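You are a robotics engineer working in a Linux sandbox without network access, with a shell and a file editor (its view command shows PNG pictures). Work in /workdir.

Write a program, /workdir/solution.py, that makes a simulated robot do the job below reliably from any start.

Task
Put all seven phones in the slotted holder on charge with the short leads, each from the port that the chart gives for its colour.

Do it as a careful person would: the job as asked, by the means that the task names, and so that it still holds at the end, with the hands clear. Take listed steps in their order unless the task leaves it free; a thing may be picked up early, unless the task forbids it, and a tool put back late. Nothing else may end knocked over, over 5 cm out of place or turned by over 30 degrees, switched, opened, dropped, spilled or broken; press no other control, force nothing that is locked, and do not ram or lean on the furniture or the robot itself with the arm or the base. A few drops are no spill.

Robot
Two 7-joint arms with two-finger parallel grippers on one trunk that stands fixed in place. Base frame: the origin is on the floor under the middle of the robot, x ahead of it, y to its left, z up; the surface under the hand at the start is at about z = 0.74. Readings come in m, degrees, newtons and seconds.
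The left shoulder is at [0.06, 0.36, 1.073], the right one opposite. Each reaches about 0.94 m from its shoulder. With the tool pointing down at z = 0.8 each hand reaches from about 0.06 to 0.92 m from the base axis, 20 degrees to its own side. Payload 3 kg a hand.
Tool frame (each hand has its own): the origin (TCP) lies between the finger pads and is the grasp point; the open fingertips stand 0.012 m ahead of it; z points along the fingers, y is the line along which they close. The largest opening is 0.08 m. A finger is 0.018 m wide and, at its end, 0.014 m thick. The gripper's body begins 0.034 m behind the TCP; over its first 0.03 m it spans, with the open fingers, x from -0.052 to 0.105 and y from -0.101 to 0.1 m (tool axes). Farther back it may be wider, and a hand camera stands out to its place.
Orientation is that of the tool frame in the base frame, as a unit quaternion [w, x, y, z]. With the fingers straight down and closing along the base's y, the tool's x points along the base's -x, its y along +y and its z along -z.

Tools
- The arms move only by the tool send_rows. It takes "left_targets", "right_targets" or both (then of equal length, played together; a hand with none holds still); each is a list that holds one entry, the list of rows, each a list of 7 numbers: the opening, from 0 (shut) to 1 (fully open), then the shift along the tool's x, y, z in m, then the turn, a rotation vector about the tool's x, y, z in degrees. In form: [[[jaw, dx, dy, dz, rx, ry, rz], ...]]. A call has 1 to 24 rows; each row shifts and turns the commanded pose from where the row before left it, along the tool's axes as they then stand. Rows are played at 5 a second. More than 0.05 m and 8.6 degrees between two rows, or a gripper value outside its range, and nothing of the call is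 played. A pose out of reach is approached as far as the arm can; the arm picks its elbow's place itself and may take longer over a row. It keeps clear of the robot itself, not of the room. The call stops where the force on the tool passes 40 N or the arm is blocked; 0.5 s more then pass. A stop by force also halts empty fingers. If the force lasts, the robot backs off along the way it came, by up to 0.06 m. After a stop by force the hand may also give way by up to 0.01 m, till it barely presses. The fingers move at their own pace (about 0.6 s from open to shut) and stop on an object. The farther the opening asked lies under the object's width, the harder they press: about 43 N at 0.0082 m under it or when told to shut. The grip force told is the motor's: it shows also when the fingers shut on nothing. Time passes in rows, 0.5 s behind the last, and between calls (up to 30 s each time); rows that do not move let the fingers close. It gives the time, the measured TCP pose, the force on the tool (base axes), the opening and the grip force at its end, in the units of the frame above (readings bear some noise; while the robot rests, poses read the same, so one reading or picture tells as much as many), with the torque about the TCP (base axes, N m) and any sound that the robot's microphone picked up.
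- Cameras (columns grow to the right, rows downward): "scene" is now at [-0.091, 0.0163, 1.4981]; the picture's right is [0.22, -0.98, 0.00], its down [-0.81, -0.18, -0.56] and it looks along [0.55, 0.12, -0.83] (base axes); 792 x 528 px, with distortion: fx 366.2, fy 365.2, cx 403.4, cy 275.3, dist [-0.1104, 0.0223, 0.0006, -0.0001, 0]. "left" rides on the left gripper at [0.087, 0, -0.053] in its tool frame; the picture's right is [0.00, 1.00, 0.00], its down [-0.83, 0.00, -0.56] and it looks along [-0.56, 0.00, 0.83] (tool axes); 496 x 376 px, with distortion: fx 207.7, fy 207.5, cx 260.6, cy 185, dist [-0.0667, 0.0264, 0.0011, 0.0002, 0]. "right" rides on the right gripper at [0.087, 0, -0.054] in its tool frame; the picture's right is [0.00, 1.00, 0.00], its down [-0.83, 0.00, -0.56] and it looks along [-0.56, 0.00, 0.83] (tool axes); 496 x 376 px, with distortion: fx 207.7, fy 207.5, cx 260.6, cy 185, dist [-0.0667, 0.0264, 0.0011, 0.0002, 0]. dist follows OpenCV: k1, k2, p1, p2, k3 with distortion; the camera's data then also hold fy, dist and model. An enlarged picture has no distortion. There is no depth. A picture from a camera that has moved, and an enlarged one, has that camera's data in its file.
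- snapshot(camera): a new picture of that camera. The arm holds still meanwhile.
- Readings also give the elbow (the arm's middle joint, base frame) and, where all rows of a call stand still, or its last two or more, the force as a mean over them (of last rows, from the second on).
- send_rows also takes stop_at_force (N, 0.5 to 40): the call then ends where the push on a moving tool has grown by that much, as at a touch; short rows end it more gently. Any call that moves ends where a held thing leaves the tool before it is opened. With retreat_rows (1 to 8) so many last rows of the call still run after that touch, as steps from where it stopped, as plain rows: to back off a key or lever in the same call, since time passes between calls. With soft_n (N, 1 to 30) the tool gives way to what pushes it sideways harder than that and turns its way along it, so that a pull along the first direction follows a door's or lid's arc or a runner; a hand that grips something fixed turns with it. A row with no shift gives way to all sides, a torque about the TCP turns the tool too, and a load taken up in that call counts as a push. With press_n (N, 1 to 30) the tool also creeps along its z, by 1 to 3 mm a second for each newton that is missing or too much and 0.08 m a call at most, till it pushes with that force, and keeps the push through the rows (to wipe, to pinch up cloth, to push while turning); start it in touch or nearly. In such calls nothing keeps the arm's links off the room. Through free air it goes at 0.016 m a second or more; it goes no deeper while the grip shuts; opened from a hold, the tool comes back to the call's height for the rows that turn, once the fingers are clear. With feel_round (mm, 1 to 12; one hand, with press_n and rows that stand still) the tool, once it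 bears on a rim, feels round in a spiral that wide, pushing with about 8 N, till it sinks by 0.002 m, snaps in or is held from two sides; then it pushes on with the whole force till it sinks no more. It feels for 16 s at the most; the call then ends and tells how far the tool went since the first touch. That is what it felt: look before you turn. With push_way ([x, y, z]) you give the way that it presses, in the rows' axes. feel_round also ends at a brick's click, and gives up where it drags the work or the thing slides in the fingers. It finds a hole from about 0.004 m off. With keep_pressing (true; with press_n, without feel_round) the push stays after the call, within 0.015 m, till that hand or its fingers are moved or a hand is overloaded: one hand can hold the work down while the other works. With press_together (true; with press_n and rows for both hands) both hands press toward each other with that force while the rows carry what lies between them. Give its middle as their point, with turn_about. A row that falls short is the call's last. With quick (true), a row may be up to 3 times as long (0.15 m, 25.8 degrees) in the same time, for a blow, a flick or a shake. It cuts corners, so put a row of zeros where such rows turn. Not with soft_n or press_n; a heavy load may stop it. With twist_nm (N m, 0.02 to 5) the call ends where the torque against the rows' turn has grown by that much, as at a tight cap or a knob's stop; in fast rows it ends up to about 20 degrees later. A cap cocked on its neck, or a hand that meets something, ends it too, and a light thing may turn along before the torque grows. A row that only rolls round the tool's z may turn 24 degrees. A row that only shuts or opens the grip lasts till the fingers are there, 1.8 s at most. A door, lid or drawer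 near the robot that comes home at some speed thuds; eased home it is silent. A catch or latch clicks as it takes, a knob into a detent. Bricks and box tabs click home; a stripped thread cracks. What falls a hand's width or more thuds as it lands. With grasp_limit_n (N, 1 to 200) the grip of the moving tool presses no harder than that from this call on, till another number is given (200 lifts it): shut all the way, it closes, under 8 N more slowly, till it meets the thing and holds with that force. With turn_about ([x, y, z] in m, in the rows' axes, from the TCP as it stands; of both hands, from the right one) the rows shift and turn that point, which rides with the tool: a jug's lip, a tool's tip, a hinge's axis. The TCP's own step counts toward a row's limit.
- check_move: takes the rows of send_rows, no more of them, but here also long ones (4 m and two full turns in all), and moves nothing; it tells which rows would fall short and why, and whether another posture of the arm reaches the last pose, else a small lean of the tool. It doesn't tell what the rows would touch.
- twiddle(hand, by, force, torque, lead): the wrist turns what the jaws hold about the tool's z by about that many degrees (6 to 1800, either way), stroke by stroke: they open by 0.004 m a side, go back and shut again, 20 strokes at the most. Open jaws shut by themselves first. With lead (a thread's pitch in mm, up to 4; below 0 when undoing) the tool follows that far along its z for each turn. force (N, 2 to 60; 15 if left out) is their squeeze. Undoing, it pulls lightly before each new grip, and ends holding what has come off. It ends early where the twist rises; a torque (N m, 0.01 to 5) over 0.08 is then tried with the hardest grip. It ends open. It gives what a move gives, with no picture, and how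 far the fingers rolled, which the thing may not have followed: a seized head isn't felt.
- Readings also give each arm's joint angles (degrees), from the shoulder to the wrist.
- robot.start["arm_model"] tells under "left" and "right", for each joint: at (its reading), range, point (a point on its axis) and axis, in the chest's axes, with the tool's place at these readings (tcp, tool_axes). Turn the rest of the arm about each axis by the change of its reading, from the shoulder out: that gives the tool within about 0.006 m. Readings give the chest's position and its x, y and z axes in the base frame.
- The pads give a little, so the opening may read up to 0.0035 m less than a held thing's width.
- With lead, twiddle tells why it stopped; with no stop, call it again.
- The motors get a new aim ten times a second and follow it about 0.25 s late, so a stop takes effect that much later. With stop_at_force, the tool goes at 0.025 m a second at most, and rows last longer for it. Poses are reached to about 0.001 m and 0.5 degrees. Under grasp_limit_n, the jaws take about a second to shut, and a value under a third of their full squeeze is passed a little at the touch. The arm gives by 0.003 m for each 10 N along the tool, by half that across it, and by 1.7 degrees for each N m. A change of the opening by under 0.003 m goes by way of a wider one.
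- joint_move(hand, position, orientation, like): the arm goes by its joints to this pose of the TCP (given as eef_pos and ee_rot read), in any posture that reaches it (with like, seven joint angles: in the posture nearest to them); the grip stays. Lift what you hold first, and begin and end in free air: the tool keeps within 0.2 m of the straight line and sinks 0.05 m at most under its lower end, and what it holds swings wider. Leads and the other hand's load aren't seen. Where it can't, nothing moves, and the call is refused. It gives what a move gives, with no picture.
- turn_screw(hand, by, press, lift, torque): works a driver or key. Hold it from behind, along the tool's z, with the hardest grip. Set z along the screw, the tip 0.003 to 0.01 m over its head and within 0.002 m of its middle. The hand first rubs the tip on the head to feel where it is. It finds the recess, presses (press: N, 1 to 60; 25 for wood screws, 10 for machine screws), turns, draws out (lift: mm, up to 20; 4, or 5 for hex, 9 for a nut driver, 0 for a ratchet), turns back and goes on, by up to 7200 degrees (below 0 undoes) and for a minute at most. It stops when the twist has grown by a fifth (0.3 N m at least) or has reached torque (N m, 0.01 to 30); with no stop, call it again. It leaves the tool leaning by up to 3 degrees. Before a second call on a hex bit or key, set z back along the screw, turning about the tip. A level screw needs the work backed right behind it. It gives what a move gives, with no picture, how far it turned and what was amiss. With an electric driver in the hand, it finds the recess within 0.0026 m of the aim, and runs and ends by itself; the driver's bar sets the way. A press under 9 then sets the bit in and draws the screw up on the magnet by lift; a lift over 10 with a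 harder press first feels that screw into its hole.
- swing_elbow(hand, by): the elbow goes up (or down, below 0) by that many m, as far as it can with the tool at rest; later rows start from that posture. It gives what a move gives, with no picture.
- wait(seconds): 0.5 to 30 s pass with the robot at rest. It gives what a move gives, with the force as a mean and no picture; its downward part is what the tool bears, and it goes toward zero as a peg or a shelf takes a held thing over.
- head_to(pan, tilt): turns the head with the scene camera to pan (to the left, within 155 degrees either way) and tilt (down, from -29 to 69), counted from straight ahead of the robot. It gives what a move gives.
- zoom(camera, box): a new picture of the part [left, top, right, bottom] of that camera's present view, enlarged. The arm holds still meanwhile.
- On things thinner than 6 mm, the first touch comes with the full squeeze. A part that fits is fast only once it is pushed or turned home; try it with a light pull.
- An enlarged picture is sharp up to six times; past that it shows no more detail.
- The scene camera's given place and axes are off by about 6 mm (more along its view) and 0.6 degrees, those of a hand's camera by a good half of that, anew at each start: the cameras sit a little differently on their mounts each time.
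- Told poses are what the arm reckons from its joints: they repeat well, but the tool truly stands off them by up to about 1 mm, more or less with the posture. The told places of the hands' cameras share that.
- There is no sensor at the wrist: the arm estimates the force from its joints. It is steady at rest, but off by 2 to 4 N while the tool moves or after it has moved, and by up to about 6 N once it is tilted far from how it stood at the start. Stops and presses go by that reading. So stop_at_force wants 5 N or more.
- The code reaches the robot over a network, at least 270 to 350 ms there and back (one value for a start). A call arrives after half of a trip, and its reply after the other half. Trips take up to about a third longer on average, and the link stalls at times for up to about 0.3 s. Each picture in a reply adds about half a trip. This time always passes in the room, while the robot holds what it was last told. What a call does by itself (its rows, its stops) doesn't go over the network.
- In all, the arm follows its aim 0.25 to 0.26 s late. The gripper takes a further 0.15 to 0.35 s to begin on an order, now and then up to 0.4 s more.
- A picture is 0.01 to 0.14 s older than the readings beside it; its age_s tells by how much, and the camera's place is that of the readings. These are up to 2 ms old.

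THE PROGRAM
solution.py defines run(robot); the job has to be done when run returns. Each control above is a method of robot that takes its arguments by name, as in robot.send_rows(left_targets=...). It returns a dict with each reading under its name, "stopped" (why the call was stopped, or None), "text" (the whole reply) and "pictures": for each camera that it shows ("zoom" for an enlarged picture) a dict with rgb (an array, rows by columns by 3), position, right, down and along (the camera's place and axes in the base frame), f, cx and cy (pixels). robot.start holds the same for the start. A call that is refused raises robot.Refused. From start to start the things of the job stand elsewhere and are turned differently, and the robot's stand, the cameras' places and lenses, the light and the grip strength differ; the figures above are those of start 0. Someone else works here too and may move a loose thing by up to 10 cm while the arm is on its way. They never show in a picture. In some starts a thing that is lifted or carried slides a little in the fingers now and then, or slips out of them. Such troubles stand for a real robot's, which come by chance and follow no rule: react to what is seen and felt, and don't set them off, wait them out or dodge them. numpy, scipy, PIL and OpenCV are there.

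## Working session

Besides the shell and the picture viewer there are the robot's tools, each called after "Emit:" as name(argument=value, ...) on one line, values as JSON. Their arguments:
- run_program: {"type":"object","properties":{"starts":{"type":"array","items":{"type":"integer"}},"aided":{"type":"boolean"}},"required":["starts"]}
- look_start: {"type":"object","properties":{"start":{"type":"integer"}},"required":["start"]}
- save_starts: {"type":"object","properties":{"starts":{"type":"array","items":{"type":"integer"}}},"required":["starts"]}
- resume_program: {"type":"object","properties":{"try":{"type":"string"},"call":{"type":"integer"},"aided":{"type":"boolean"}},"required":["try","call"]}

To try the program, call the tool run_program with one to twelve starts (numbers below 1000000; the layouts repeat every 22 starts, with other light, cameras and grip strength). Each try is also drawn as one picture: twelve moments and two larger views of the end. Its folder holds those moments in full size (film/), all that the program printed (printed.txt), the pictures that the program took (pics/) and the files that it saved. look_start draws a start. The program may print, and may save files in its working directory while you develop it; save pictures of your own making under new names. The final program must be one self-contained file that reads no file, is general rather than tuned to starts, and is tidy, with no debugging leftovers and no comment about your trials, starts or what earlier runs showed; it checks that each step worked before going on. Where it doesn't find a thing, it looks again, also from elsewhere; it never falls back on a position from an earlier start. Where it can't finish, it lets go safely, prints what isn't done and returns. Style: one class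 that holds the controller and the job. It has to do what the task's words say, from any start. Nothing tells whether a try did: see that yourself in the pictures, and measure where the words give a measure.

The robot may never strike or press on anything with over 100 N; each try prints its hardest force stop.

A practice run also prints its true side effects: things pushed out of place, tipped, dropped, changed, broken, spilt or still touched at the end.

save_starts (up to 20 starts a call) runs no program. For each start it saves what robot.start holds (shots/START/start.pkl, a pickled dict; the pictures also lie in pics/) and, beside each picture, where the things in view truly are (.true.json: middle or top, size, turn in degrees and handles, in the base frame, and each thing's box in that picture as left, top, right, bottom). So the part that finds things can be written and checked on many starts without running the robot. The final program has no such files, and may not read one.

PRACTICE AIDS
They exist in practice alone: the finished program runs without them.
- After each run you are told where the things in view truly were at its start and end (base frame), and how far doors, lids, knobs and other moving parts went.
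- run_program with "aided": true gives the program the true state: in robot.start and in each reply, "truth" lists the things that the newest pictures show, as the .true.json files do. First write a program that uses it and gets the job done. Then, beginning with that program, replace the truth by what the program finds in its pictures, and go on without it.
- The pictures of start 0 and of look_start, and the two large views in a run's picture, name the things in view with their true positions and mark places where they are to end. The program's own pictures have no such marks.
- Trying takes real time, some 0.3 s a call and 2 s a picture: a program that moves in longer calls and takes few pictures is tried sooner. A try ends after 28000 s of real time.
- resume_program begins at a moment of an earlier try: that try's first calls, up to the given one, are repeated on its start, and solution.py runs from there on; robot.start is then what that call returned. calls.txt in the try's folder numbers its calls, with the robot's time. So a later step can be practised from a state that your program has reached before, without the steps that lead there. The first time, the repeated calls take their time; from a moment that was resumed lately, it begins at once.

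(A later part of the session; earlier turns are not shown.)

```bash
cd /workdir; cat src/b_plug.py; cat src/c_robot.py
```

```text
def whiteness(rgb):
    """About 1 on a lit plug or cable, about 0 on anything dark or coloured."""
    rgb = cv2.GaussianBlur(rgb.astype(np.float32), (0, 0), 0.6)
    least = rgb.min(axis=2)
    low, high = np.percentile(least, [98, 99.5])
    rgb = rgb / np.maximum(np.median(rgb[(least >= low) & (least <= high)], axis=0), 1)
    return np.clip(1.7 * rgb.min(axis=2) - 0.7 * rgb.max(axis=2), 0.04, 1.1).astype(np.float32)


@functools.cache
def plug_parts(kind):
    """Corner points of a plug's convex parts: body, strain relief, shell, start of the cable."""
    size, rounding = PLUGS[kind], 0.0012
    ball = np.array([unit(way) for way in itertools.product((-1, 0, 1), repeat=3) if any(way)])
    core = box_corners(size["width"] / 2 - rounding, size["thick"] / 2 - rounding,
                       rounding - size["length"], -rounding)
    angles = np.radians(np.arange(0, 360, 30))
    ring = np.stack([np.cos(angles), np.sin(angles), 0 * angles], axis=1)
    rear, end = -Z * size["length"], -Z * (size["length"] + RELIEF)
    return ((core[:, None] + ball * rounding).reshape(-1, 3),
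            np.vstack([ring * 0.003 + rear, ring * 0.0024 + end]),
            box_corners(size["shell"][0] / 2, size["shell"][1] / 2, 0, size["shell"][2]),
            np.vstack([ring * CABLE_RADIUS + end, ring * CABLE_RADIUS + end - Z * 0.01]))


def hull_of(view, points):
    """The points that make the outline of a convex thing in a view, and their pixels."""
    pixels = project(view, points)
    order = cv2.convexHull(pixels.astype(np.float32), returnPoints=False)[:, 0]
    return points[order], pixels[order]


def outward(pixels):
    sides = np.roll(pixels, -1, axis=0) - pixels
    lengths = np.maximum(np.hypot(*sides.T), 1e-9)
    return sides[:, ::-1] * [1, -1] / lengths[:, None], lengths


def plug_outline(view, plug, kind):
    """Points on the outline of a plug's white parts, with their outward ways in the picture."""
    scale = view["f"] / np.linalg.norm(plug[:3, 3] - view["pose"][:3, 3])
    hulls = [hull_of(view, carry(plug, part)) for part in plug_parts(kind)]
    covers = hulls + [hull_of(view, cover) for cover in view.get("covers", [])]
    outline = []
    for index, (points, pixels) in enumerate(hulls[:2]):
        normals, lengths = outward(pixels)
        ends = np.cumsum(lengths)
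        places = np.arange(0, ends[-1], 0.0009 * scale)
        side = np.searchsorted(ends, places, "right")
        back = ((ends[side] - places) / lengths[side])[:, None]
        spots = points[side] * back + np.roll(points, -1, axis=0)[side] * (1 - back)
        seen = project(view, spots)
        free = in_picture(view, seen, 3)
        for _, cover in covers[:index] + covers[index + 1:]:
            free &= ((seen[:, None] - cover) * outward(cover)[0]).sum(axis=2).max(axis=1) > 0.0004 * scale
        outline.append((spots[free], normals[side][free]))
    return np.vstack([part[0] for part in outline]), np.vstack([part[1] for part in outline]), scale


def outline_edges(view, plug, kind, reach):
    """For each outline point: how far out the nearest white-to-dark edge lies (m), and its strength."""
    points, normals, scale = plug_outline(view, plug, kind)
    if not len(points):
        return points, normals, np.zeros(0), np.zeros(0), scale
    step = max(0.00012, 0.5 / scale)
    offsets = span(reach + 3 * step, step)
    pixels = project(view, points)[:, None] + normals[:, None] * offsets[:, None] * scale
    profile = np.sqrt(sample(view["white"], pixels))
    drops = (profile[:, :-6] + profile[:, 1:-5] + profile[:, 2:-4]
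             - profile[:, 4:-2] - profile[:, 5:-1] - profile[:, 6:]) / 3
    best = (drops * (1 - 0.6 * (offsets[3:-3] / (reach + step)) ** 2)).argmax(axis=1)
    return points, normals, offsets[3:-3][best], np.clip(drops[np.arange(len(best)), best] / 0.3, 0, 1), scale


def fit_plug(views, plug, kind, freedom, reaches=(0.003, 0.002, 0.0015, 0.001, 0.0007, 0.0007)):
    """Fits a plug's pose to its outline in the views; gives it and the share of the outline that is there.

    freedom says how far the guess may be off: along its own axes (m) and about them (degrees).
    """
    centre = pose(-Z * PLUGS[kind]["length"] / 2)
    guess, change = plug @ centre, np.zeros(6)
    stiffness = np.diag((0.002 / np.r_[freedom[:3], np.radians(freedom[3:])]) ** 2)
    for reach in reaches:
        normal, pull = stiffness.copy(), -stiffness @ change
        for view in views:
            points, ways, offsets, strengths, scale = outline_edges(view, plug, kind, reach)
            sight = points - view["pose"][:3, 3]
            depth = sight @ view["pose"][:3, 2]
            across = ways @ view["pose"][:3, :2].T
            across = across - np.outer((across * sight).sum(axis=1) / depth, view["pose"][:3, 2])
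            across = (across * (view["f"] / scale / depth)[:, None]) @ guess[:3, :3]
            levers = carry(inverse(guess), points) - change[:3]
            slopes = np.hstack([across, np.cross(levers, across)])
            weights = strengths ** 2 / (1 + (2 * offsets / reach) ** 2)
            normal += slopes.T @ (slopes * weights[:, None])
            pull += slopes.T @ (offsets * weights)
        change = change + np.linalg.solve(normal, pull)
        plug = guess @ nudge(change) @ inverse(centre)
    return plug, min(outline_share(view, plug, kind) for view in views)


def outline_share(view, plug, kind):
    """How well a plug shows in a view, 0 to 1: its sides, its two ends, and nothing white ahead of it."""
    points, ways, offsets, strengths, scale = outline_edges(view, plug, kind, 0.0015)
    if len(offsets) < 15:
        return 0.0
    size = PLUGS[kind]
    there = strengths * np.exp(-0.5 * (offsets / (0.0004 + 0.7 / scale)) ** 2)
    along = carry(inverse(plug), points)[:, 2]
    weights = np.where((along > -0.001) | (along < 0.001 - size["length"]), 1.6, 1.0)
    ahead = carry(plug, [[[x, 0, size["shell"][2] + z] for x in (-0.002, 0, 0.002) for z in (0.004, 0.006)]])
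    blocked = np.mean(sample(view["white"], project(view, ahead), 0) > 0.4)
    inside = project(view, points[along > -size["length"]]) - ways[along > -size["length"]] * 0.0011 * scale
    filled = np.mean(sample(view["white"], inside[None], 0) > 0.25) if len(inside) else 0
    return float(np.average(there, weights=weights) * (1 - 0.2 * blocked) * min(1, filled / 0.9))


def lying(kind, middle, heading, roll=0.0):
    """The pose of a plug that rests with its middle over this point of a level surface."""
    size = PLUGS[kind]
    axes = turn(Z, heading) @ axes_of(X, Z) @ turn(Z, roll)
    height = (abs(axes[2, 0]) * size["width"] + abs(axes[2, 1]) * size["thick"]) / 2
    return pose(middle + Z * height + axes[:, 2] * size["length"] / 2, axes)


def middle_of(plug, kind):
    return carry(plug, -Z * PLUGS[kind]["length"] / 2)


def plug_template(sight, kind, heading, roll, step):
    """Weights that score how well a resting plug fits a level plan, seen along this line of sight."""
    count = 2 * int(0.03 / step) + 1
    masks = []
    for part in plug_parts(kind):
        points = carry(lying(kind, np.zeros(3), heading, roll), part)
        flat = points[:, :2] - np.outer(points[:, 2] - PLAN_HEIGHT, sight[:2] / sight[2])
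        corners = cv2.convexHull(np.round((flat[:, ::-1] / step + count // 2) * 16).astype(np.int32))
        masks.append(cv2.fillConvexPoly(np.zeros((count, count), np.uint8), corners, 1, shift=4))
    body, relief, shell, cable = masks
    inside = cv2.erode(body, disc(1)) + 1.5 * (relief | cable) * (1 - body) + 0.4 * shell * (1 - body)
    whole = body | relief | shell | cable
    ring = cv2.dilate(body | relief | shell, disc(0.0025 / step)) * (1 - whole)
    ring = ring * (1 + 1.5 * cv2.dilate(shell, disc(0.003 / step)))
    return (inside / inside.sum() - ring / ring.sum()).astype(np.float32)


def find_plugs(view, plane, xs, ys, kinds):
    """The plugs resting on a part of a level plane, as (share of outline seen, kind, pose)."""
    step = xs[1] - xs[0]
    pixels = project(view, grid(shifted(plane, Z * PLAN_HEIGHT), xs, ys))
    plan = np.clip((sample(view["white"], pixels, 0) - 0.28) / 0.2, 0, 1)
    sight = carry(inverse(plane), view["pose"][:3, 3]) - [xs.mean(), ys.mean(), 0]
    guesses = []
    for kind in kinds:
        options = list(itertools.product(range(0, 360, 12), (0, 45, 90, 135)))
        scores = np.array([cv2.filter2D(plan, -1, plug_template(sight, kind, *option, step),
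                                        borderType=cv2.BORDER_CONSTANT) for option in options])
        best = scores.max(axis=0)
        for row, column in np.argwhere((best == cv2.dilate(best, disc(0.004 / step))) & (best > 0.52)):
            near = scores[:, max(row - 2, 0):row + 3, max(column - 2, 0):column + 3].max(axis=(1, 2))
            for roll, choice in enumerate(near.reshape(-1, 4).argmax(axis=0)):
                if near[4 * choice + roll] > best[row, column] - 0.15:
                    middle = np.array([xs[row], ys[column], 0])
                    guesses.append((kind, plane @ lying(kind, middle, *options[4 * choice + roll])))
    fitted = []
    for kind, guess in guesses:
        plug, share = fit_plug([view], guess, kind, (0.004, 0.002, 0.004, 8, 10, 20))
        fitted.append((share, kind, plug))
    for _, kind, plug in distinct(found for found in fitted if 0.5 < found[0] < 0.85):
        plug, share = fit_plug([view], plug @ pose(-Z * PLUGS[kind]["length"], turn(Y, 180)), kind,
                               (0.004, 0.002, 0.004, 8, 10, 20))
        fitted.append((share, kind, plug))
    return distinct(found for found in fitted if found[0] > 0.45)


def distinct(plugs, lead=0.2):
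    """The sightings, best first, without those that lie on a better like one or on one better by the lead."""
    kept = []
    for found in sorted(plugs, key=lambda found: -found[0]):
        share, kind, plug = found[:3]
        rivals = [other for other in kept
                  if other[0] > share + lead or other[1] == kind and other[2][:3, 2] @ plug[:3, 2] > 0.5]
        if all(np.linalg.norm(middle_of(plug, kind) - middle_of(other[2], other[1])) > 0.013 for other in rivals):
            kept.append(found)
    return kept


def cable_end(plane, plug, kind, outwards):
    """Where a plug's cable begins in a plane, and its heading towards the plug or away from it."""
    plug = inverse(plane) @ plug
    x, y, _ = carry(plug, -Z * (PLUGS[kind]["length"] + RELIEF + 0.002))
    return x, y, np.arctan2(plug[1, 2], plug[0, 2]) + np.pi * outwards


def follow_cables(view, plane, starts, ends, step=0.004):
    """For each end, the least cost of a smooth way to it along white cables from one of the starts.

    Starts and ends are rows of x, y and heading (radians) in the plane that the picture is laid on.
    """
    xs, ys = np.arange(-0.34, 0.32, 0.001), np.arange(-0.42, 0.42, 0.001)
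    plan = sample(view["white"], project(view, grid(plane, xs, ys)), 0)
    plan = np.clip(plan, 0.1, 0.8)
    bends = np.radians([0, 3, -3, 7, -7, 14, -14])
    states, costs = np.array(starts, float), np.zeros(len(starts))
    ends, least = np.array(ends), np.full(len(ends), 30.0)
    for count in range(int(1.3 * CABLE_LENGTH / step) if len(starts) else 0):
        headings = (states[:, 2:] + bends).ravel()
        ways = np.stack([np.cos(headings), np.sin(headings)], axis=1)
        places = np.repeat(states[:, :2], len(bends), axis=0) + ways * step
        across = places[:, None] + ways[:, None, ::-1] * [1, -1] * np.array([[0], [0.005], [-0.005]])
        middle, *sides = sample(plan, ((across - [xs[0], ys[0]]) / 0.001)[..., ::-1], 0).T
        line = 0.3 * np.clip(middle / 0.3 - 0.7, 0, 1) + 0.7 * np.clip((middle - np.mean(sides, axis=0)) / 0.25, 0, 1)
        costs = (costs[:, None] + 12 * bends ** 2).ravel() + 1 - line
        states = np.column_stack([places, headings])
        order = costs.argsort()
        cells = np.round(states[order] / [0.002, 0.002, 0.1]) @ [1e6, 1e3, 1]
        kept = order[np.sort(np.unique(cells, return_index=True)[1])[:2500]]
        states, costs = states[kept], costs[kept]
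        if count * step > 0.35 * CABLE_LENGTH:
            misses = (((states[:, None, :2] - ends[:, :2]) / 0.004) ** 2).sum(axis=2)
            misses += 10 * (1 - np.cos(states[:, 2:] - ends[:, 2]))
            least = np.minimum(least, (costs[:, None] + misses).min(axis=0))
    return least


def top_grip(lean, rear, low):
    """Tool pose in a frame at the plug's shoulder (y up) for a grip from above, the camera over the tip.

    The fingertips cover the plug from `rear` to its tip and reach down to `low`.
    """
    axes = axes_of(turn(X, lean) @ -Y, -X)
    corner = np.array([0, low + 2 * FINGER_HALF * max(np.sin(np.radians(lean)), 0), rear])
    return pose(corner - axes[:, 2] * FINGER_TIP + axes[:, 0] * FINGER_HALF, axes)


def rear_grip(lean):
    """Tool pose in a plug's frame for a grip on its flats from behind, the camera on its -x side."""
    axes = axes_of(turn(Y, lean) @ Z, -Y)
    corner = REAR_GRIP_FRONT - FINGER_HALF * np.sin(np.radians(lean))
    return pose(Z * corner - axes[:, 2] * FINGER_TIP, axes)


def hand_boxes(opening):
    """The hand as boxes in the tool frame: middles and half sizes."""
    boxes = [((-0.026, 0.026), (-0.101, 0.101), (-0.11, -0.034)),
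             ((-0.052, 0.0), (-0.026, 0.026), (-0.11, -0.046)),
             ((0.07, 0.105), (-0.017, 0.017), (-0.085, -0.044)),
             ((0.03, 0.09), (-0.01, 0.01), (-0.13, -0.07)),
             ((-0.048, 0.048), (-0.048, 0.048), (-0.26, -0.11))]
    for side in (-1, 1):
        boxes += [((-FINGER_HALF, FINGER_HALF), (side * opening / 2, side * (opening / 2 + thick)), reach)
                  for thick, reach in ((FINGER_THICK, (-0.008, FINGER_TIP)), (0.026, (-0.034, -0.008)))]
    boxes = np.array(boxes)
    return boxes.mean(axis=2), abs(np.diff(boxes, axis=2)[..., 0]) / 2


@functools.cache
def hand_points(opening):
    """Points along the edges of the hand's boxes."""
    points = []
    for middle, half in zip(*hand_boxes(opening)):
        for axis in range(3):
            lines = [np.linspace(-size, size, int(size / 0.005) + 2 if index == axis else 2)
                     for index, size in enumerate(half)]
            points += [middle + point for point in itertools.product(*lines)]
    return np.array(points)


def box_distance(points, middles, halves):
    """The least distance from the points to the boxes; below 0 inside one."""
    out = abs(points[:, None] - middles) - halves
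    return (np.linalg.norm(np.maximum(out, 0), axis=2) + np.minimum(out.max(axis=2), 0)).min()


class Charging:
    """The controller and the job. A step that fails raises RuntimeError and is tried anew."""

    def __init__(self, robot):
        self.robot = robot
        self.state = robot.start
        self.aim = {hand: self.tool(hand) for hand in HANDS}
        self.opening = {hand: self.state[hand + "_width"] for hand in HANDS}
        self.lens = dict(robot.start["pictures"])
        self.mount = {hand: inverse(self.tool(hand)) @ camera_pose(self.lens[hand]) for hand in HANDS}
        self.correction = {camera: np.zeros(6) for camera in self.lens}
        chest = pose(self.state["chest position"], np.array(self.state["chest axes"]).T)
        self.arm = {hand: self.arm_model(robot.start["arm_model"][hand], chest) for hand in HANDS}
        self.station = None
        self.sockets = None
        self.targets = None
        self.overview = None
        self.load = None
        self.tried = []

    # Arm kinematics

    @staticmethod
    def arm_model(model, chest):
        axes = np.array(model["tool_axes"])
        return {
            "at": np.radians(model["at"]),
            "range": np.radians(model["range"]),
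            "points": carry(chest, model["point"]),
            "axes": np.array([chest[:3, :3] @ unit(axis) for axis in model["axis"]]),
            "tool": chest @ pose(model["tcp"], axes_of(axes[2], axes[1])),
        }

    def forward(self, hand, joints):
        """Tool pose, joint places and Jacobian at these joint angles (radians)."""
        arm = self.arm[hand]
        spin, shift, points, axes = np.eye(3), np.zeros(3), [], []
        for point, axis, angle in zip(arm["points"], arm["axes"], joints - arm["at"]):
            points.append(spin @ point + shift)
            axes.append(spin @ axis)
            spin = spin @ cv2.Rodrigues(axis * angle)[0]
            shift = points[-1] - spin @ point
        tool = pose(shift, spin) @ arm["tool"]
        points, axes = np.array(points), np.array(axes)
        return tool, points, np.vstack([np.cross(axes, tool[:3, 3] - points).T, axes.T])

    def solve(self, hand, goal, joints, rounds):
        """Joint angles near the given ones for a pose, the error left, and the joint places."""
        for _ in range(rounds):
            tool, points, jacobian = self.forward(hand, joints)
            error = np.r_[goal[:3, 3] - tool[:3, 3], tool[:3, :3] @ rotation_between(tool, goal)]
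            if abs(error).max() < 1e-3:
                break
            change = jacobian.T @ np.linalg.solve(jacobian @ jacobian.T + 2e-4 * np.eye(6), error)
            joints = np.clip(joints + change * min(1, 0.3 / abs(change).max()), *self.arm[hand]["range"].T)
        return joints, abs(error).max(), points

    def strain(self, hand, joints, path):
        """How awkward a path is from these joint angles: 0 is easy, over 1 cannot be done."""
        low, high = self.arm[hand]["range"].T
        here, worst = self.forward(hand, joints)[0], 0.0
        for goal in path:
            count = steps_between(here, goal, 0.05, 10)
            for step in range(1, count + 1):
                before = joints
                joints, error, points = self.solve(hand, between(here, goal, step / count), joints, 8)
                if error > 0.004:
                    return 2.0
                margin = np.degrees(np.minimum(joints - low, high - joints)) * [1, 1, 1, 3, 1, 1, 1]
                elbow, wrist = np.degrees(joints[[3, 5]])
                worst = max(worst, 1 - margin.min() / 45, (75 - elbow) / 45, (25 - wrist) / 45,
                            min(0.8, np.degrees(abs(joints - before).max()) / 70), (1.25 - points[3, 2]) / 0.25)
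            here = goal
        return worst

    def posture_for(self, hand, path):
        """The least strain on a path, and the joint angles to begin it with."""
        best = (2.0, None)
        heading = np.degrees(np.arctan2(-SIDE[hand] * path[0][1, 0], -path[0][0, 0]))
        heading = (heading + 250) % 360 - 250
        for swivel in (0, 25, -25, 50):
            seed = POSTURE + [swivel, 0, -swivel, 0, swivel / 2, 0, heading + 20]
            joints, error, _ = self.solve(hand, path[0], np.radians(seed), 40)
            if error < 0.002:
                strain = self.strain(hand, joints, path) + abs(swivel) / 500
                if strain < best[0]:
                    best = (strain, joints)
            if best[0] < 0.35:
                break
        return best

    # Motion

    def tool(self, hand):
        w, x, y, z = self.state[hand + "_ee_rot"]
        return pose(self.state[hand + "_eef_pos"], Rotation.from_quat([x, y, z, w]).as_matrix())

    def joints(self, hand):
        return np.radians(self.state[hand + "_joint angles"])

    def width(self, hand):
        return self.state[hand + "_width"]

    def row(self, hand, a, b):
        shift = (inverse(a) @ b)[:3, 3]
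        numbers = [min(1.0, self.opening[hand] / FULL_OPENING), *shift, *np.degrees(rotation_between(a, b))]
        return [float(number) for number in numbers]

    def send(self, rows, **options):
        """Plays rows; tells whether all were played in full."""
        try:
            self.state = self.robot.send_rows(**{hand + "_targets": [rows[hand]] for hand in rows}, **options)
        except self.robot.Refused as refusal:
            raise RuntimeError(f"a move was refused: {refusal}")
        return not self.state["stopped"] and "as far as the arm can" not in self.state["text"]

    def travel(self, paths, step=0.045, swing=8.0, **options):
        """Takes hands along their lists of poses, together; tells whether they got there."""
        tracks = {hand: [self.aim[hand]] for hand in paths}
        for stage in range(max(map(len, paths.values()))):
            legs = {hand: (tracks[hand][-1], path[min(stage, len(path) - 1)]) for hand, path in paths.items()}
            count = max(steps_between(a, b, step, swing) for a, b in legs.values())
            for hand, (a, b) in legs.items():
                tracks[hand] += [between(a, b, (index + 1) / count) for index in range(count)]
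        rows = {hand: [self.row(hand, a, b) for a, b in zip(track, track[1:])] for hand, track in tracks.items()}
        arrived = all(self.send({hand: rows[hand][first:first + 24] for hand in rows}, **options)
                      for first in range(0, max(map(len, rows.values())), 24))
        for hand, track in tracks.items():
            distance, angle = gap(track[-1], self.tool(hand))
            self.aim[hand] = track[-1] if arrived and distance < 0.002 and angle < 1.5 else self.tool(hand)
        return arrived

    def go(self, hand, *path, **options):
        self.go_both({hand: path}, **options)

    def go_both(self, paths, **options):
        if not self.travel(paths, **options):
            raise RuntimeError(f"a move ended early: {self.state['stopped'] or 'out of reach'}")

    def jump(self, hand, goal, *onward):
        """Takes a hand through free air to a pose, in a posture that suits the poses to follow."""
        strain, joints = self.posture_for(hand, [goal, *onward])
        if strain > 1:
            raise RuntimeError(f"the {hand} arm does not reach")
        x, y, z, w = Rotation.from_matrix(goal[:3, :3]).as_quat()
        try:
            self.state = self.robot.joint_move(
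                hand=hand, position=goal[:3, 3].tolist(), orientation=[float(v) for v in (w, x, y, z)],
                like=np.degrees(joints).tolist())
        except self.robot.Refused as refusal:
            raise RuntimeError(f"a move was refused: {refusal}")
        self.aim[hand] = self.tool(hand) if self.state["stopped"] else goal
        if self.state["stopped"]:
            raise RuntimeError(f"a move ended early: {self.state['stopped']}")

    def bring(self, hand, goal, *onward):
        """Carries a load to a pose by the way of turning that suits the arm, else by its joints."""
        start, joints = self.aim[hand], self.joints(hand)
        strain, route = min(((self.strain(hand, joints, route + list(onward)) + 0.1 * index, route)
                             for index, route in enumerate(routes(start, goal))), key=lambda option: option[0])
        log("  bring", hand, "%.2f" % strain, len(route)) if strain > 0.7 or len(route) > 1 else 0  # DBG
        if strain < 1.2 and self.travel({hand: route}):
            return
        if self.state["stopped"]:
            raise RuntimeError(f"a move ended early: {self.state['stopped']}")
        self.jump(hand, goal, *onward)

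    def grip(self, hand, opening):
        self.opening[hand] = opening
        self.send({hand: [self.row(hand, pose(), pose())]})

    def rest(self, hand):
        middle = 0 if self.station is None else round(self.station[1, 3], 1)
        goal = pose([0.45, middle + 0.45 * SIDE[hand], 1.08], DOWN)
        if gap(goal, self.tool(hand))[0] > 0.01:
            self.jump(hand, goal)

    # Pictures

    def mounted(self, camera):
        """Where a camera is now, as the robot tells it."""
        return camera_pose(self.lens[camera]) if camera == "scene" else self.tool(camera) @ self.mount[camera]

    def look(self, camera, points, margin=0.0):
        """An enlarged picture that holds these points and a margin round them."""
        lens = self.lens[camera]
        size = np.array(lens["rgb"].shape[1::-1], float)
        local = carry(inverse(self.mounted(camera) @ nudge(self.correction[camera])), np.atleast_2d(points))
        depth = np.maximum(local[:, 2:], 0.02)
        flat = np.clip(local[:, :2] / depth, -1.5, 1.5)
        radius = (flat ** 2).sum(axis=1, keepdims=True)
        k1, k2 = lens.get("dist", (0, 0))[:2]
        pixels = flat * (1 + k1 * radius + k2 * radius ** 2) * lens["f"] + [lens["cx"], lens["cy"]]
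        low = (pixels - margin / depth * lens["f"]).min(axis=0)
        high = (pixels + margin / depth * lens["f"]).max(axis=0)
        half = size / 2 * np.clip(((high - low) / size).max(), 1 / 6, 1)
        middle = np.clip((low + high) / 2, half, size - half)
        box = [int(round(edge)) for edge in (*(middle - half), *(middle + half))]
        picture = self.robot.zoom(camera=camera, box=box)["pictures"]["zoom"]
        return self.corrected({"camera": camera, "told": camera_pose(picture), "rgb": picture["rgb"],
                               "f": picture["f"], "centre": np.array([picture["cx"], picture["cy"]])})

    def corrected(self, view, correction=None):
        correction = self.correction[view["camera"]] if correction is None else correction
        return dict(view, pose=view["told"] @ nudge(correction))

    def viewpoint(self, hand, target, axes, distance):
        """The tool pose that gives its camera these axes and puts the target straight ahead."""
        return pose(target - axes[:, 2] * distance, axes) @ inverse(self.mount[hand])

    def turn_head(self, pan, tilt):
        self.state = self.robot.head_to(pan=float(pan), tilt=float(tilt))
        self.lens["scene"] = self.robot.snapshot(camera="scene")["pictures"]["scene"]
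```

```bash
cd /workdir; cat src/d_station.py; cat src/z_run.py; cat dev.py
```

```text
    # The station

    def at(self, x, y, z):
        return carry(self.station, [x, y, z])

    def ports(self):
        return carry(self.station, np.outer((COUNT // 2 - np.arange(COUNT)) * PITCH, Y))

    def find_station(self):
        """Finds the row of ports with the row of sockets behind it, from the head."""
        for head, middle in ((None, 0.0), ((0, 50), 0.0), ((25, 50), 0.3), ((-25, 50), -0.3)):
            if head:
                self.turn_head(*head)
            plane = pose([0.65, middle, TABLE_HEIGHT - MAT_LEVEL])
            view = self.look("scene", grid(plane, [-0.2, 0.28], [-0.33, 0.33]).reshape(-1, 3))
            score, self.station = self.search_rows(view, plane)
            if score > 0.5:
                self.sockets = self.ports() + self.station[:3, :3] @ SOCKET_ROW
                return
        raise RuntimeError("the charger was not found")

    @staticmethod
    def search_rows(view, plane, step=0.001):
        """The best row of seven evenly spaced slots: its score and its frame."""
        grey = np.log(view["rgb"].mean(axis=2, dtype=np.float32) + 10)
        xs, ys = span(0.28, step), span(0.36, step)
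        ports, sockets = (
            slot_match(sample(grey, project(view, grid(shifted(plane, Z * height), xs, ys))), half, step, 0.003)
            for height, half in ((0, PORT_HALF), (SOCKET_ROW[2], SOCKET_HALF)))
        peaks = np.argwhere((ports == cv2.dilate(ports, np.ones((7, 7)))) & (ports > 0.5))
        ports, sockets = cv2.dilate(ports, np.ones((3, 3))), cv2.dilate(sockets, np.ones((9, 9)))
        length = (COUNT - 1) * PITCH / step
        best = (0.0, None)
        for right in peaks:
            offsets = peaks - right
            for offset in offsets[(abs(np.hypot(*offsets.T) / length - 1) < 0.06) & (offsets[:, 1] > 0.9 * length)]:
                cells = right + np.outer(np.linspace(0, 1, COUNT), offset)
                axes = axes_of(Z, np.r_[offset, 0])
                in_front = sample(ports, cells[None, :, ::-1], 0)
                behind = sample(sockets, (cells + axes[:2, 0] * SOCKET_ROW[0] / step)[None, :, ::-1], 0)
                score = 0.35 * (in_front.mean() + in_front.min()) + 0.3 * behind.mean()
                if score > best[0]:
                    best = (score, plane @ pose([*(cells.mean(axis=0) * step + [xs[0], ys[0]]), 0], axes))
        return best

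    def slot_scores(self, view, slot, half, reach, step):
        """Match of one slot round its expected place."""
        rgb = view["rgb"].astype(np.float32)
        grey = rgb.mean(axis=2) if half == PORT_HALF else rgb.min(axis=2) + 0.3 * rgb.max(axis=2)
        cells = span(reach + 0.008, step)
        patch = sample(grey, project(view, grid(pose(slot, self.station[:3, :3]), cells, cells)))
        edge = int(round(0.008 / step))
        return slot_match(patch, half, step, 0.001)[edge:-edge, edge:-edge]

    def sight_row(self, view, slots, half, reach, step=0.00025):
        """Pixel positions of a row's slots, by number; the row as a whole is found first."""
        scores = [self.slot_scores(view, slot, half, reach, step) for slot in slots]
        common = peak(cv2.GaussianBlur(sum(cv2.dilate(score, np.ones((9, 9))) for score in scores), (0, 0), 3))
        rows, columns = np.indices(scores[0].shape)
        far = np.hypot(rows - common[0], columns - common[1]) * step > 0.003
        sightings = {}
        for number, (slot, score) in enumerate(zip(slots, scores)):
            score = np.where(far, np.minimum(score, 0.3), score)
            shift = (peak(score) - len(score) // 2) * step
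            pixel = project(view, slot + self.station[:3, :2] @ shift)
            if score.max() > 0.6 and in_picture(view, pixel, 10):
                sightings[number] = pixel
        return sightings

    def calibrate(self):
        """Measures the slots and the cameras' true mounts together, from several views and a touch."""
        views, heights = [self.look("scene", np.vstack([self.ports(), self.sockets]), 0.03)], []
        for hand in HANDS:
            stands = []
            for side, back, yaw in ((0, 42, 0), (-25, 25, -45), (20, 36, 30)):
                axes = (self.station[:3, :3] @ turn(X, side * SIDE[hand]) @ turn(Y, -back)
                        @ turn(Z, yaw * SIDE[hand]) @ axes_of(-Z, X))
                stands.append(self.viewpoint(hand, self.at(*SOCKET_ROW / 2), axes, 0.23))
            self.opening[hand] = FULL_OPENING
            self.jump(hand, *stands)
            for stand in stands:
                self.go(hand, stand)
                if len(views) == 1:
                    self.refind_station(hand)
                views.append(self.look(hand, np.vstack([self.ports(), self.sockets]), 0.025))
            if self.adjust(views, 0.012, heights) > 1.0:
                raise RuntimeError("the ports and sockets could not be measured")
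            heights.append(self.feel_height(hand))
            self.rest(hand)
        if self.adjust(views, 0.006, heights) > 1.0:
            raise RuntimeError("the ports and sockets could not be measured")
        return [self.corrected(view) for view in views]

    def refind_station(self, hand):
        """Finds the rows anew from close by, and moves the head camera's reckoning along."""
        score, station = self.search_rows(self.look(hand, np.vstack([self.ports(), self.sockets]), 0.05), self.station)
        if score < 0.5:
            raise RuntimeError("the charger is not where the head saw it")
        self.correction["scene"][:3] += self.mounted("scene")[:3, :3].T @ (station - self.station)[:3, 3]
        self.station = station
        self.sockets = self.ports() + station[:3, :3] @ SOCKET_ROW

    def feel_height(self, hand):
        """The height of the charger's top, felt with the edge of the fingertips in front of the ports."""
        edge = pose([FINGER_HALF, 0, FINGER_TIP])
        touch = self.station @ pose([-0.016, PITCH / 2 * SIDE[hand], 0], turn(Y, -25) @ DOWN) @ inverse(edge)
        self.opening[hand] = 0.004
        self.go(hand, shifted(touch, self.station[:3, :3] @ [-0.04, 0, 0.1]), shifted(touch, Z * 0.018))
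        self.travel({hand: [shifted(touch, Z * -0.015)]}, step=0.003, stop_at_force=6)
        felt = self.state["stopped"]
        height = (self.tool(hand) @ edge)[2, 3]
        self.go(hand, shifted(touch, Z * 0.03), shifted(touch, self.station[:3, :3] @ [-0.08, 0, 0.16]))
        if not felt or abs(height - self.station[2, 3]) > 0.012:
            raise RuntimeError("the charger's top was not felt where it was seen")
        return height

    def adjust(self, views, reach, heights):
        """Fits the station and the mounts to the slots seen; gives the usual error in pixels."""
        sightings = []
        for index, view in enumerate(map(self.corrected, views)):
            for first, slots, half in ((0, self.ports(), PORT_HALF), (COUNT, self.sockets, SOCKET_HALF)):
                found = self.sight_row(view, slots, half, reach)
                sightings += [(index, first + number, pixel) for number, pixel in found.items()]
        if len(sightings) < 4 * len(views):
            return np.inf
        shots, numbers, pixels = (np.array(column) for column in zip(*sightings))
        cameras, station = list(self.correction), self.station
        ports = carry(inverse(station), self.ports())
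        play = np.array([[0.006, 0.006, 0.015, 0.01, 0.01, 0.01] if camera == "scene"
                         else np.repeat([0.0035, 0.006], 3) for camera in cameras])

        def unpack(values):
            place, sockets, corrections, wobbles = np.split(values, np.cumsum([4, 3 * COUNT, play.size]))
            return (station @ nudge([*place[:3], 0, 0, place[3]]), sockets.reshape(-1, 3),
                    corrections.reshape(-1, 6), wobbles.reshape(-1, 6))

        def residuals(values):
            place, offsets, corrections, wobbles = unpack(values)
            points = carry(place, np.vstack([ports, ports + SOCKET_ROW + offsets]))
            seen = np.array([project(self.corrected(view, corrections[cameras.index(view["camera"])] + wobble), points)
                             for view, wobble in zip(views, wobbles)])
            parts = ((seen[shots, numbers] - pixels) / 0.4, offsets / 0.001, (place[2, 3] - np.array(heights)) / 0.0005,
                     corrections / play, wobbles / np.repeat([0.0006, 0.002], 3))
            return np.concatenate([part.ravel() for part in parts])

        guess = np.r_[np.zeros(4 + 3 * COUNT), *self.correction.values(), np.zeros(6 * len(views))]
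        fit = least_squares(residuals, guess, loss="soft_l1", f_scale=2, x_scale=0.001)
        self.station, offsets, corrections, _ = unpack(fit.x)
        self.sockets = carry(self.station, ports + SOCKET_ROW + offsets)
        self.correction = dict(zip(cameras, corrections))
        return 0.4 * np.median(abs(fit.fun[:2 * len(sightings)]))

    def phone_colours(self, views):
        """The phones' colours from left to right, read on their top ends beside the sockets."""
        along = np.r_[np.linspace(-0.022, -0.009, 6), np.linspace(0.009, 0.022, 6)]
        colours = []
        for socket in self.sockets:
            points = grid(pose(socket, self.station[:3, :3]), along, span(0.002, 0.001))
            samples = [sample(view["rgb"], project(view, points)) for view in views]
            colours.append(np.median(np.reshape(samples, (-1, 3)), axis=0))
        names, worst = name_colours(colours)
        if worst > 0.7:
            raise RuntimeError("the phones' colours could not be told")
        return names

    def read_chart(self):
        """The colours of the chart's cards, from port 1 to port 7."""
        for width in (0.3, 0.45):
            view = self.look("scene", [self.at(x, y, z) for x in (0.1, 0.3) for y in (-width, width)
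                                       for z in (-0.02, 0.24)])
            worst, names = self.read_cards(view)
            if worst < 0.6:
                return names
        raise RuntimeError("the chart could not be read")

    def read_cards(self, view):
        rgb = cv2.GaussianBlur(view["rgb"], (0, 0), 1).astype(np.float32)
        shown = np.ones(rgb.shape[:2], np.uint8)
        for socket in self.sockets:
            outline = carry(pose(socket, self.station[:3, :3]), box_corners(0.038, 0.009, -0.14, 0.002))
            cv2.fillConvexPoly(shown, cv2.convexHull(project(view, outline).astype(np.int32)), 0)
        scale = view["f"] / np.linalg.norm(self.at(0.2, 0, 0.1) - view["pose"][:3, 3])
        vivid = (rgb.max(axis=2) > 1.9 * rgb.min(axis=2) + 5).astype(np.uint8) & shown
        vivid = cv2.morphologyEx(vivid, cv2.MORPH_OPEN, disc(0.009 * scale))
        _, _, stats, centres = cv2.connectedComponentsWithStats(vivid)
        areas = stats[:, cv2.CC_STAT_AREA] / scale ** 2
        centres = centres[(areas > 0.0008) & (areas < 0.008)]
        cells = np.stack(np.meshgrid(span(0.3, 0.05), span(0.3, 0.05)), axis=-1).reshape(-1, 2)
        best = (np.inf, None)
        for left, right in itertools.combinations(sorted(centres, key=lambda centre: centre[0]), 2):
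            for first, last in itertools.combinations(range(COUNT), 2):
                pitch = (right - left) / (last - first)
                if last - first < 3 or not 0.03 < pitch[0] / scale < 0.09 or abs(pitch[1]) > 0.6 * pitch[0]:
                    continue
                pixels = (left + np.outer(np.arange(COUNT) - first, pitch))[:, None] + cells * pitch[0]
                weights = sample(shown.astype(np.float32), pixels, 0)[..., None]
                if weights.mean(axis=1).min() > 0.3:
                    names, worst = name_colours((sample(rgb, pixels) * weights).sum(axis=1) / weights.sum(axis=1))
                    best = min(best, (worst, names), key=lambda found: found[0])
        return best



def run(robot):
    Charging(robot).run()

import pickle,time,traceback,re
np.set_printoptions(precision=4,suppress=True,linewidth=250,legacy='1.25')
_n=[0]; _c=[None]; _log=open('log.txt','w'); _calls=open('moves.txt','w')
def log(*a):
    if _c[0] is None: return
    print('%5.0f #%d'%(_c[0].state['t'],_c[0].robot.n),*a,file=_log,flush=True)
def keep(name,views,*rest):
    _n[0]+=1; c=_c[0]
    vs=[{k:v for k,v in w.items() if k!='white'} for w in views]
    for v in vs: v['rgb']=cv2.imencode('.jpg',v['rgb'][:,:,::-1],[1,96])[1]
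    pickle.dump(dict(views=vs,rest=rest,station=c.station,sockets=c.sockets,corr=c.correction,mount=c.mount,state={k:v for k,v in c.state.items() if k not in('pictures','arm_model')}),open('k%03d_%s.pkl'%(_n[0],name),'wb'))
class Spy:
    def __init__(s,r): s.r=r; s.n=0; s.start=r.start; s.Refused=r.Refused
    def __getattr__(s,name):
        f=getattr(s.r,name)
        def g(**k):
            s.n+=1
            try: o=f(**k)
            except Exception as e:
                print(s.n,name,'REFUSED',e,file=_calls,flush=True); raise
            if 'left_joint angles' in o:
                hs=[h for h in HANDS if h+'_targets' in k or k.get('hand')==h]
                heard=re.findall(r'heard[^\n]*',o['text'])
                print(s.n,'%.1f'%o['t'],name[:5],*['%s n%d p%s q%s F%s w%.4f'%(h[0],len(k.get(h+'_targets',[[]])[0]),np.round(o[h+'_eef_pos'],3).tolist(),np.round(o[h+'_joint angles']).astype(int).tolist(),o[h+'_wrist_force'],o[h+'_width']) for h in hs],(o['stopped'] or '')[:110],*heard,'FAR' if 'as far as the arm can' in o['text'] else '',file=_calls,flush=True)
            return o
        return g
def run(robot):
    c=_c[0]=Charging(Spy(robot)); t0=time.time()
    try: c.run()
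    except Exception as e:
        log(traceback.format_exc()[-900:]); print('EXC',repr(e)[:200])
    print('real time %.0f'%(time.time()-t0))
```

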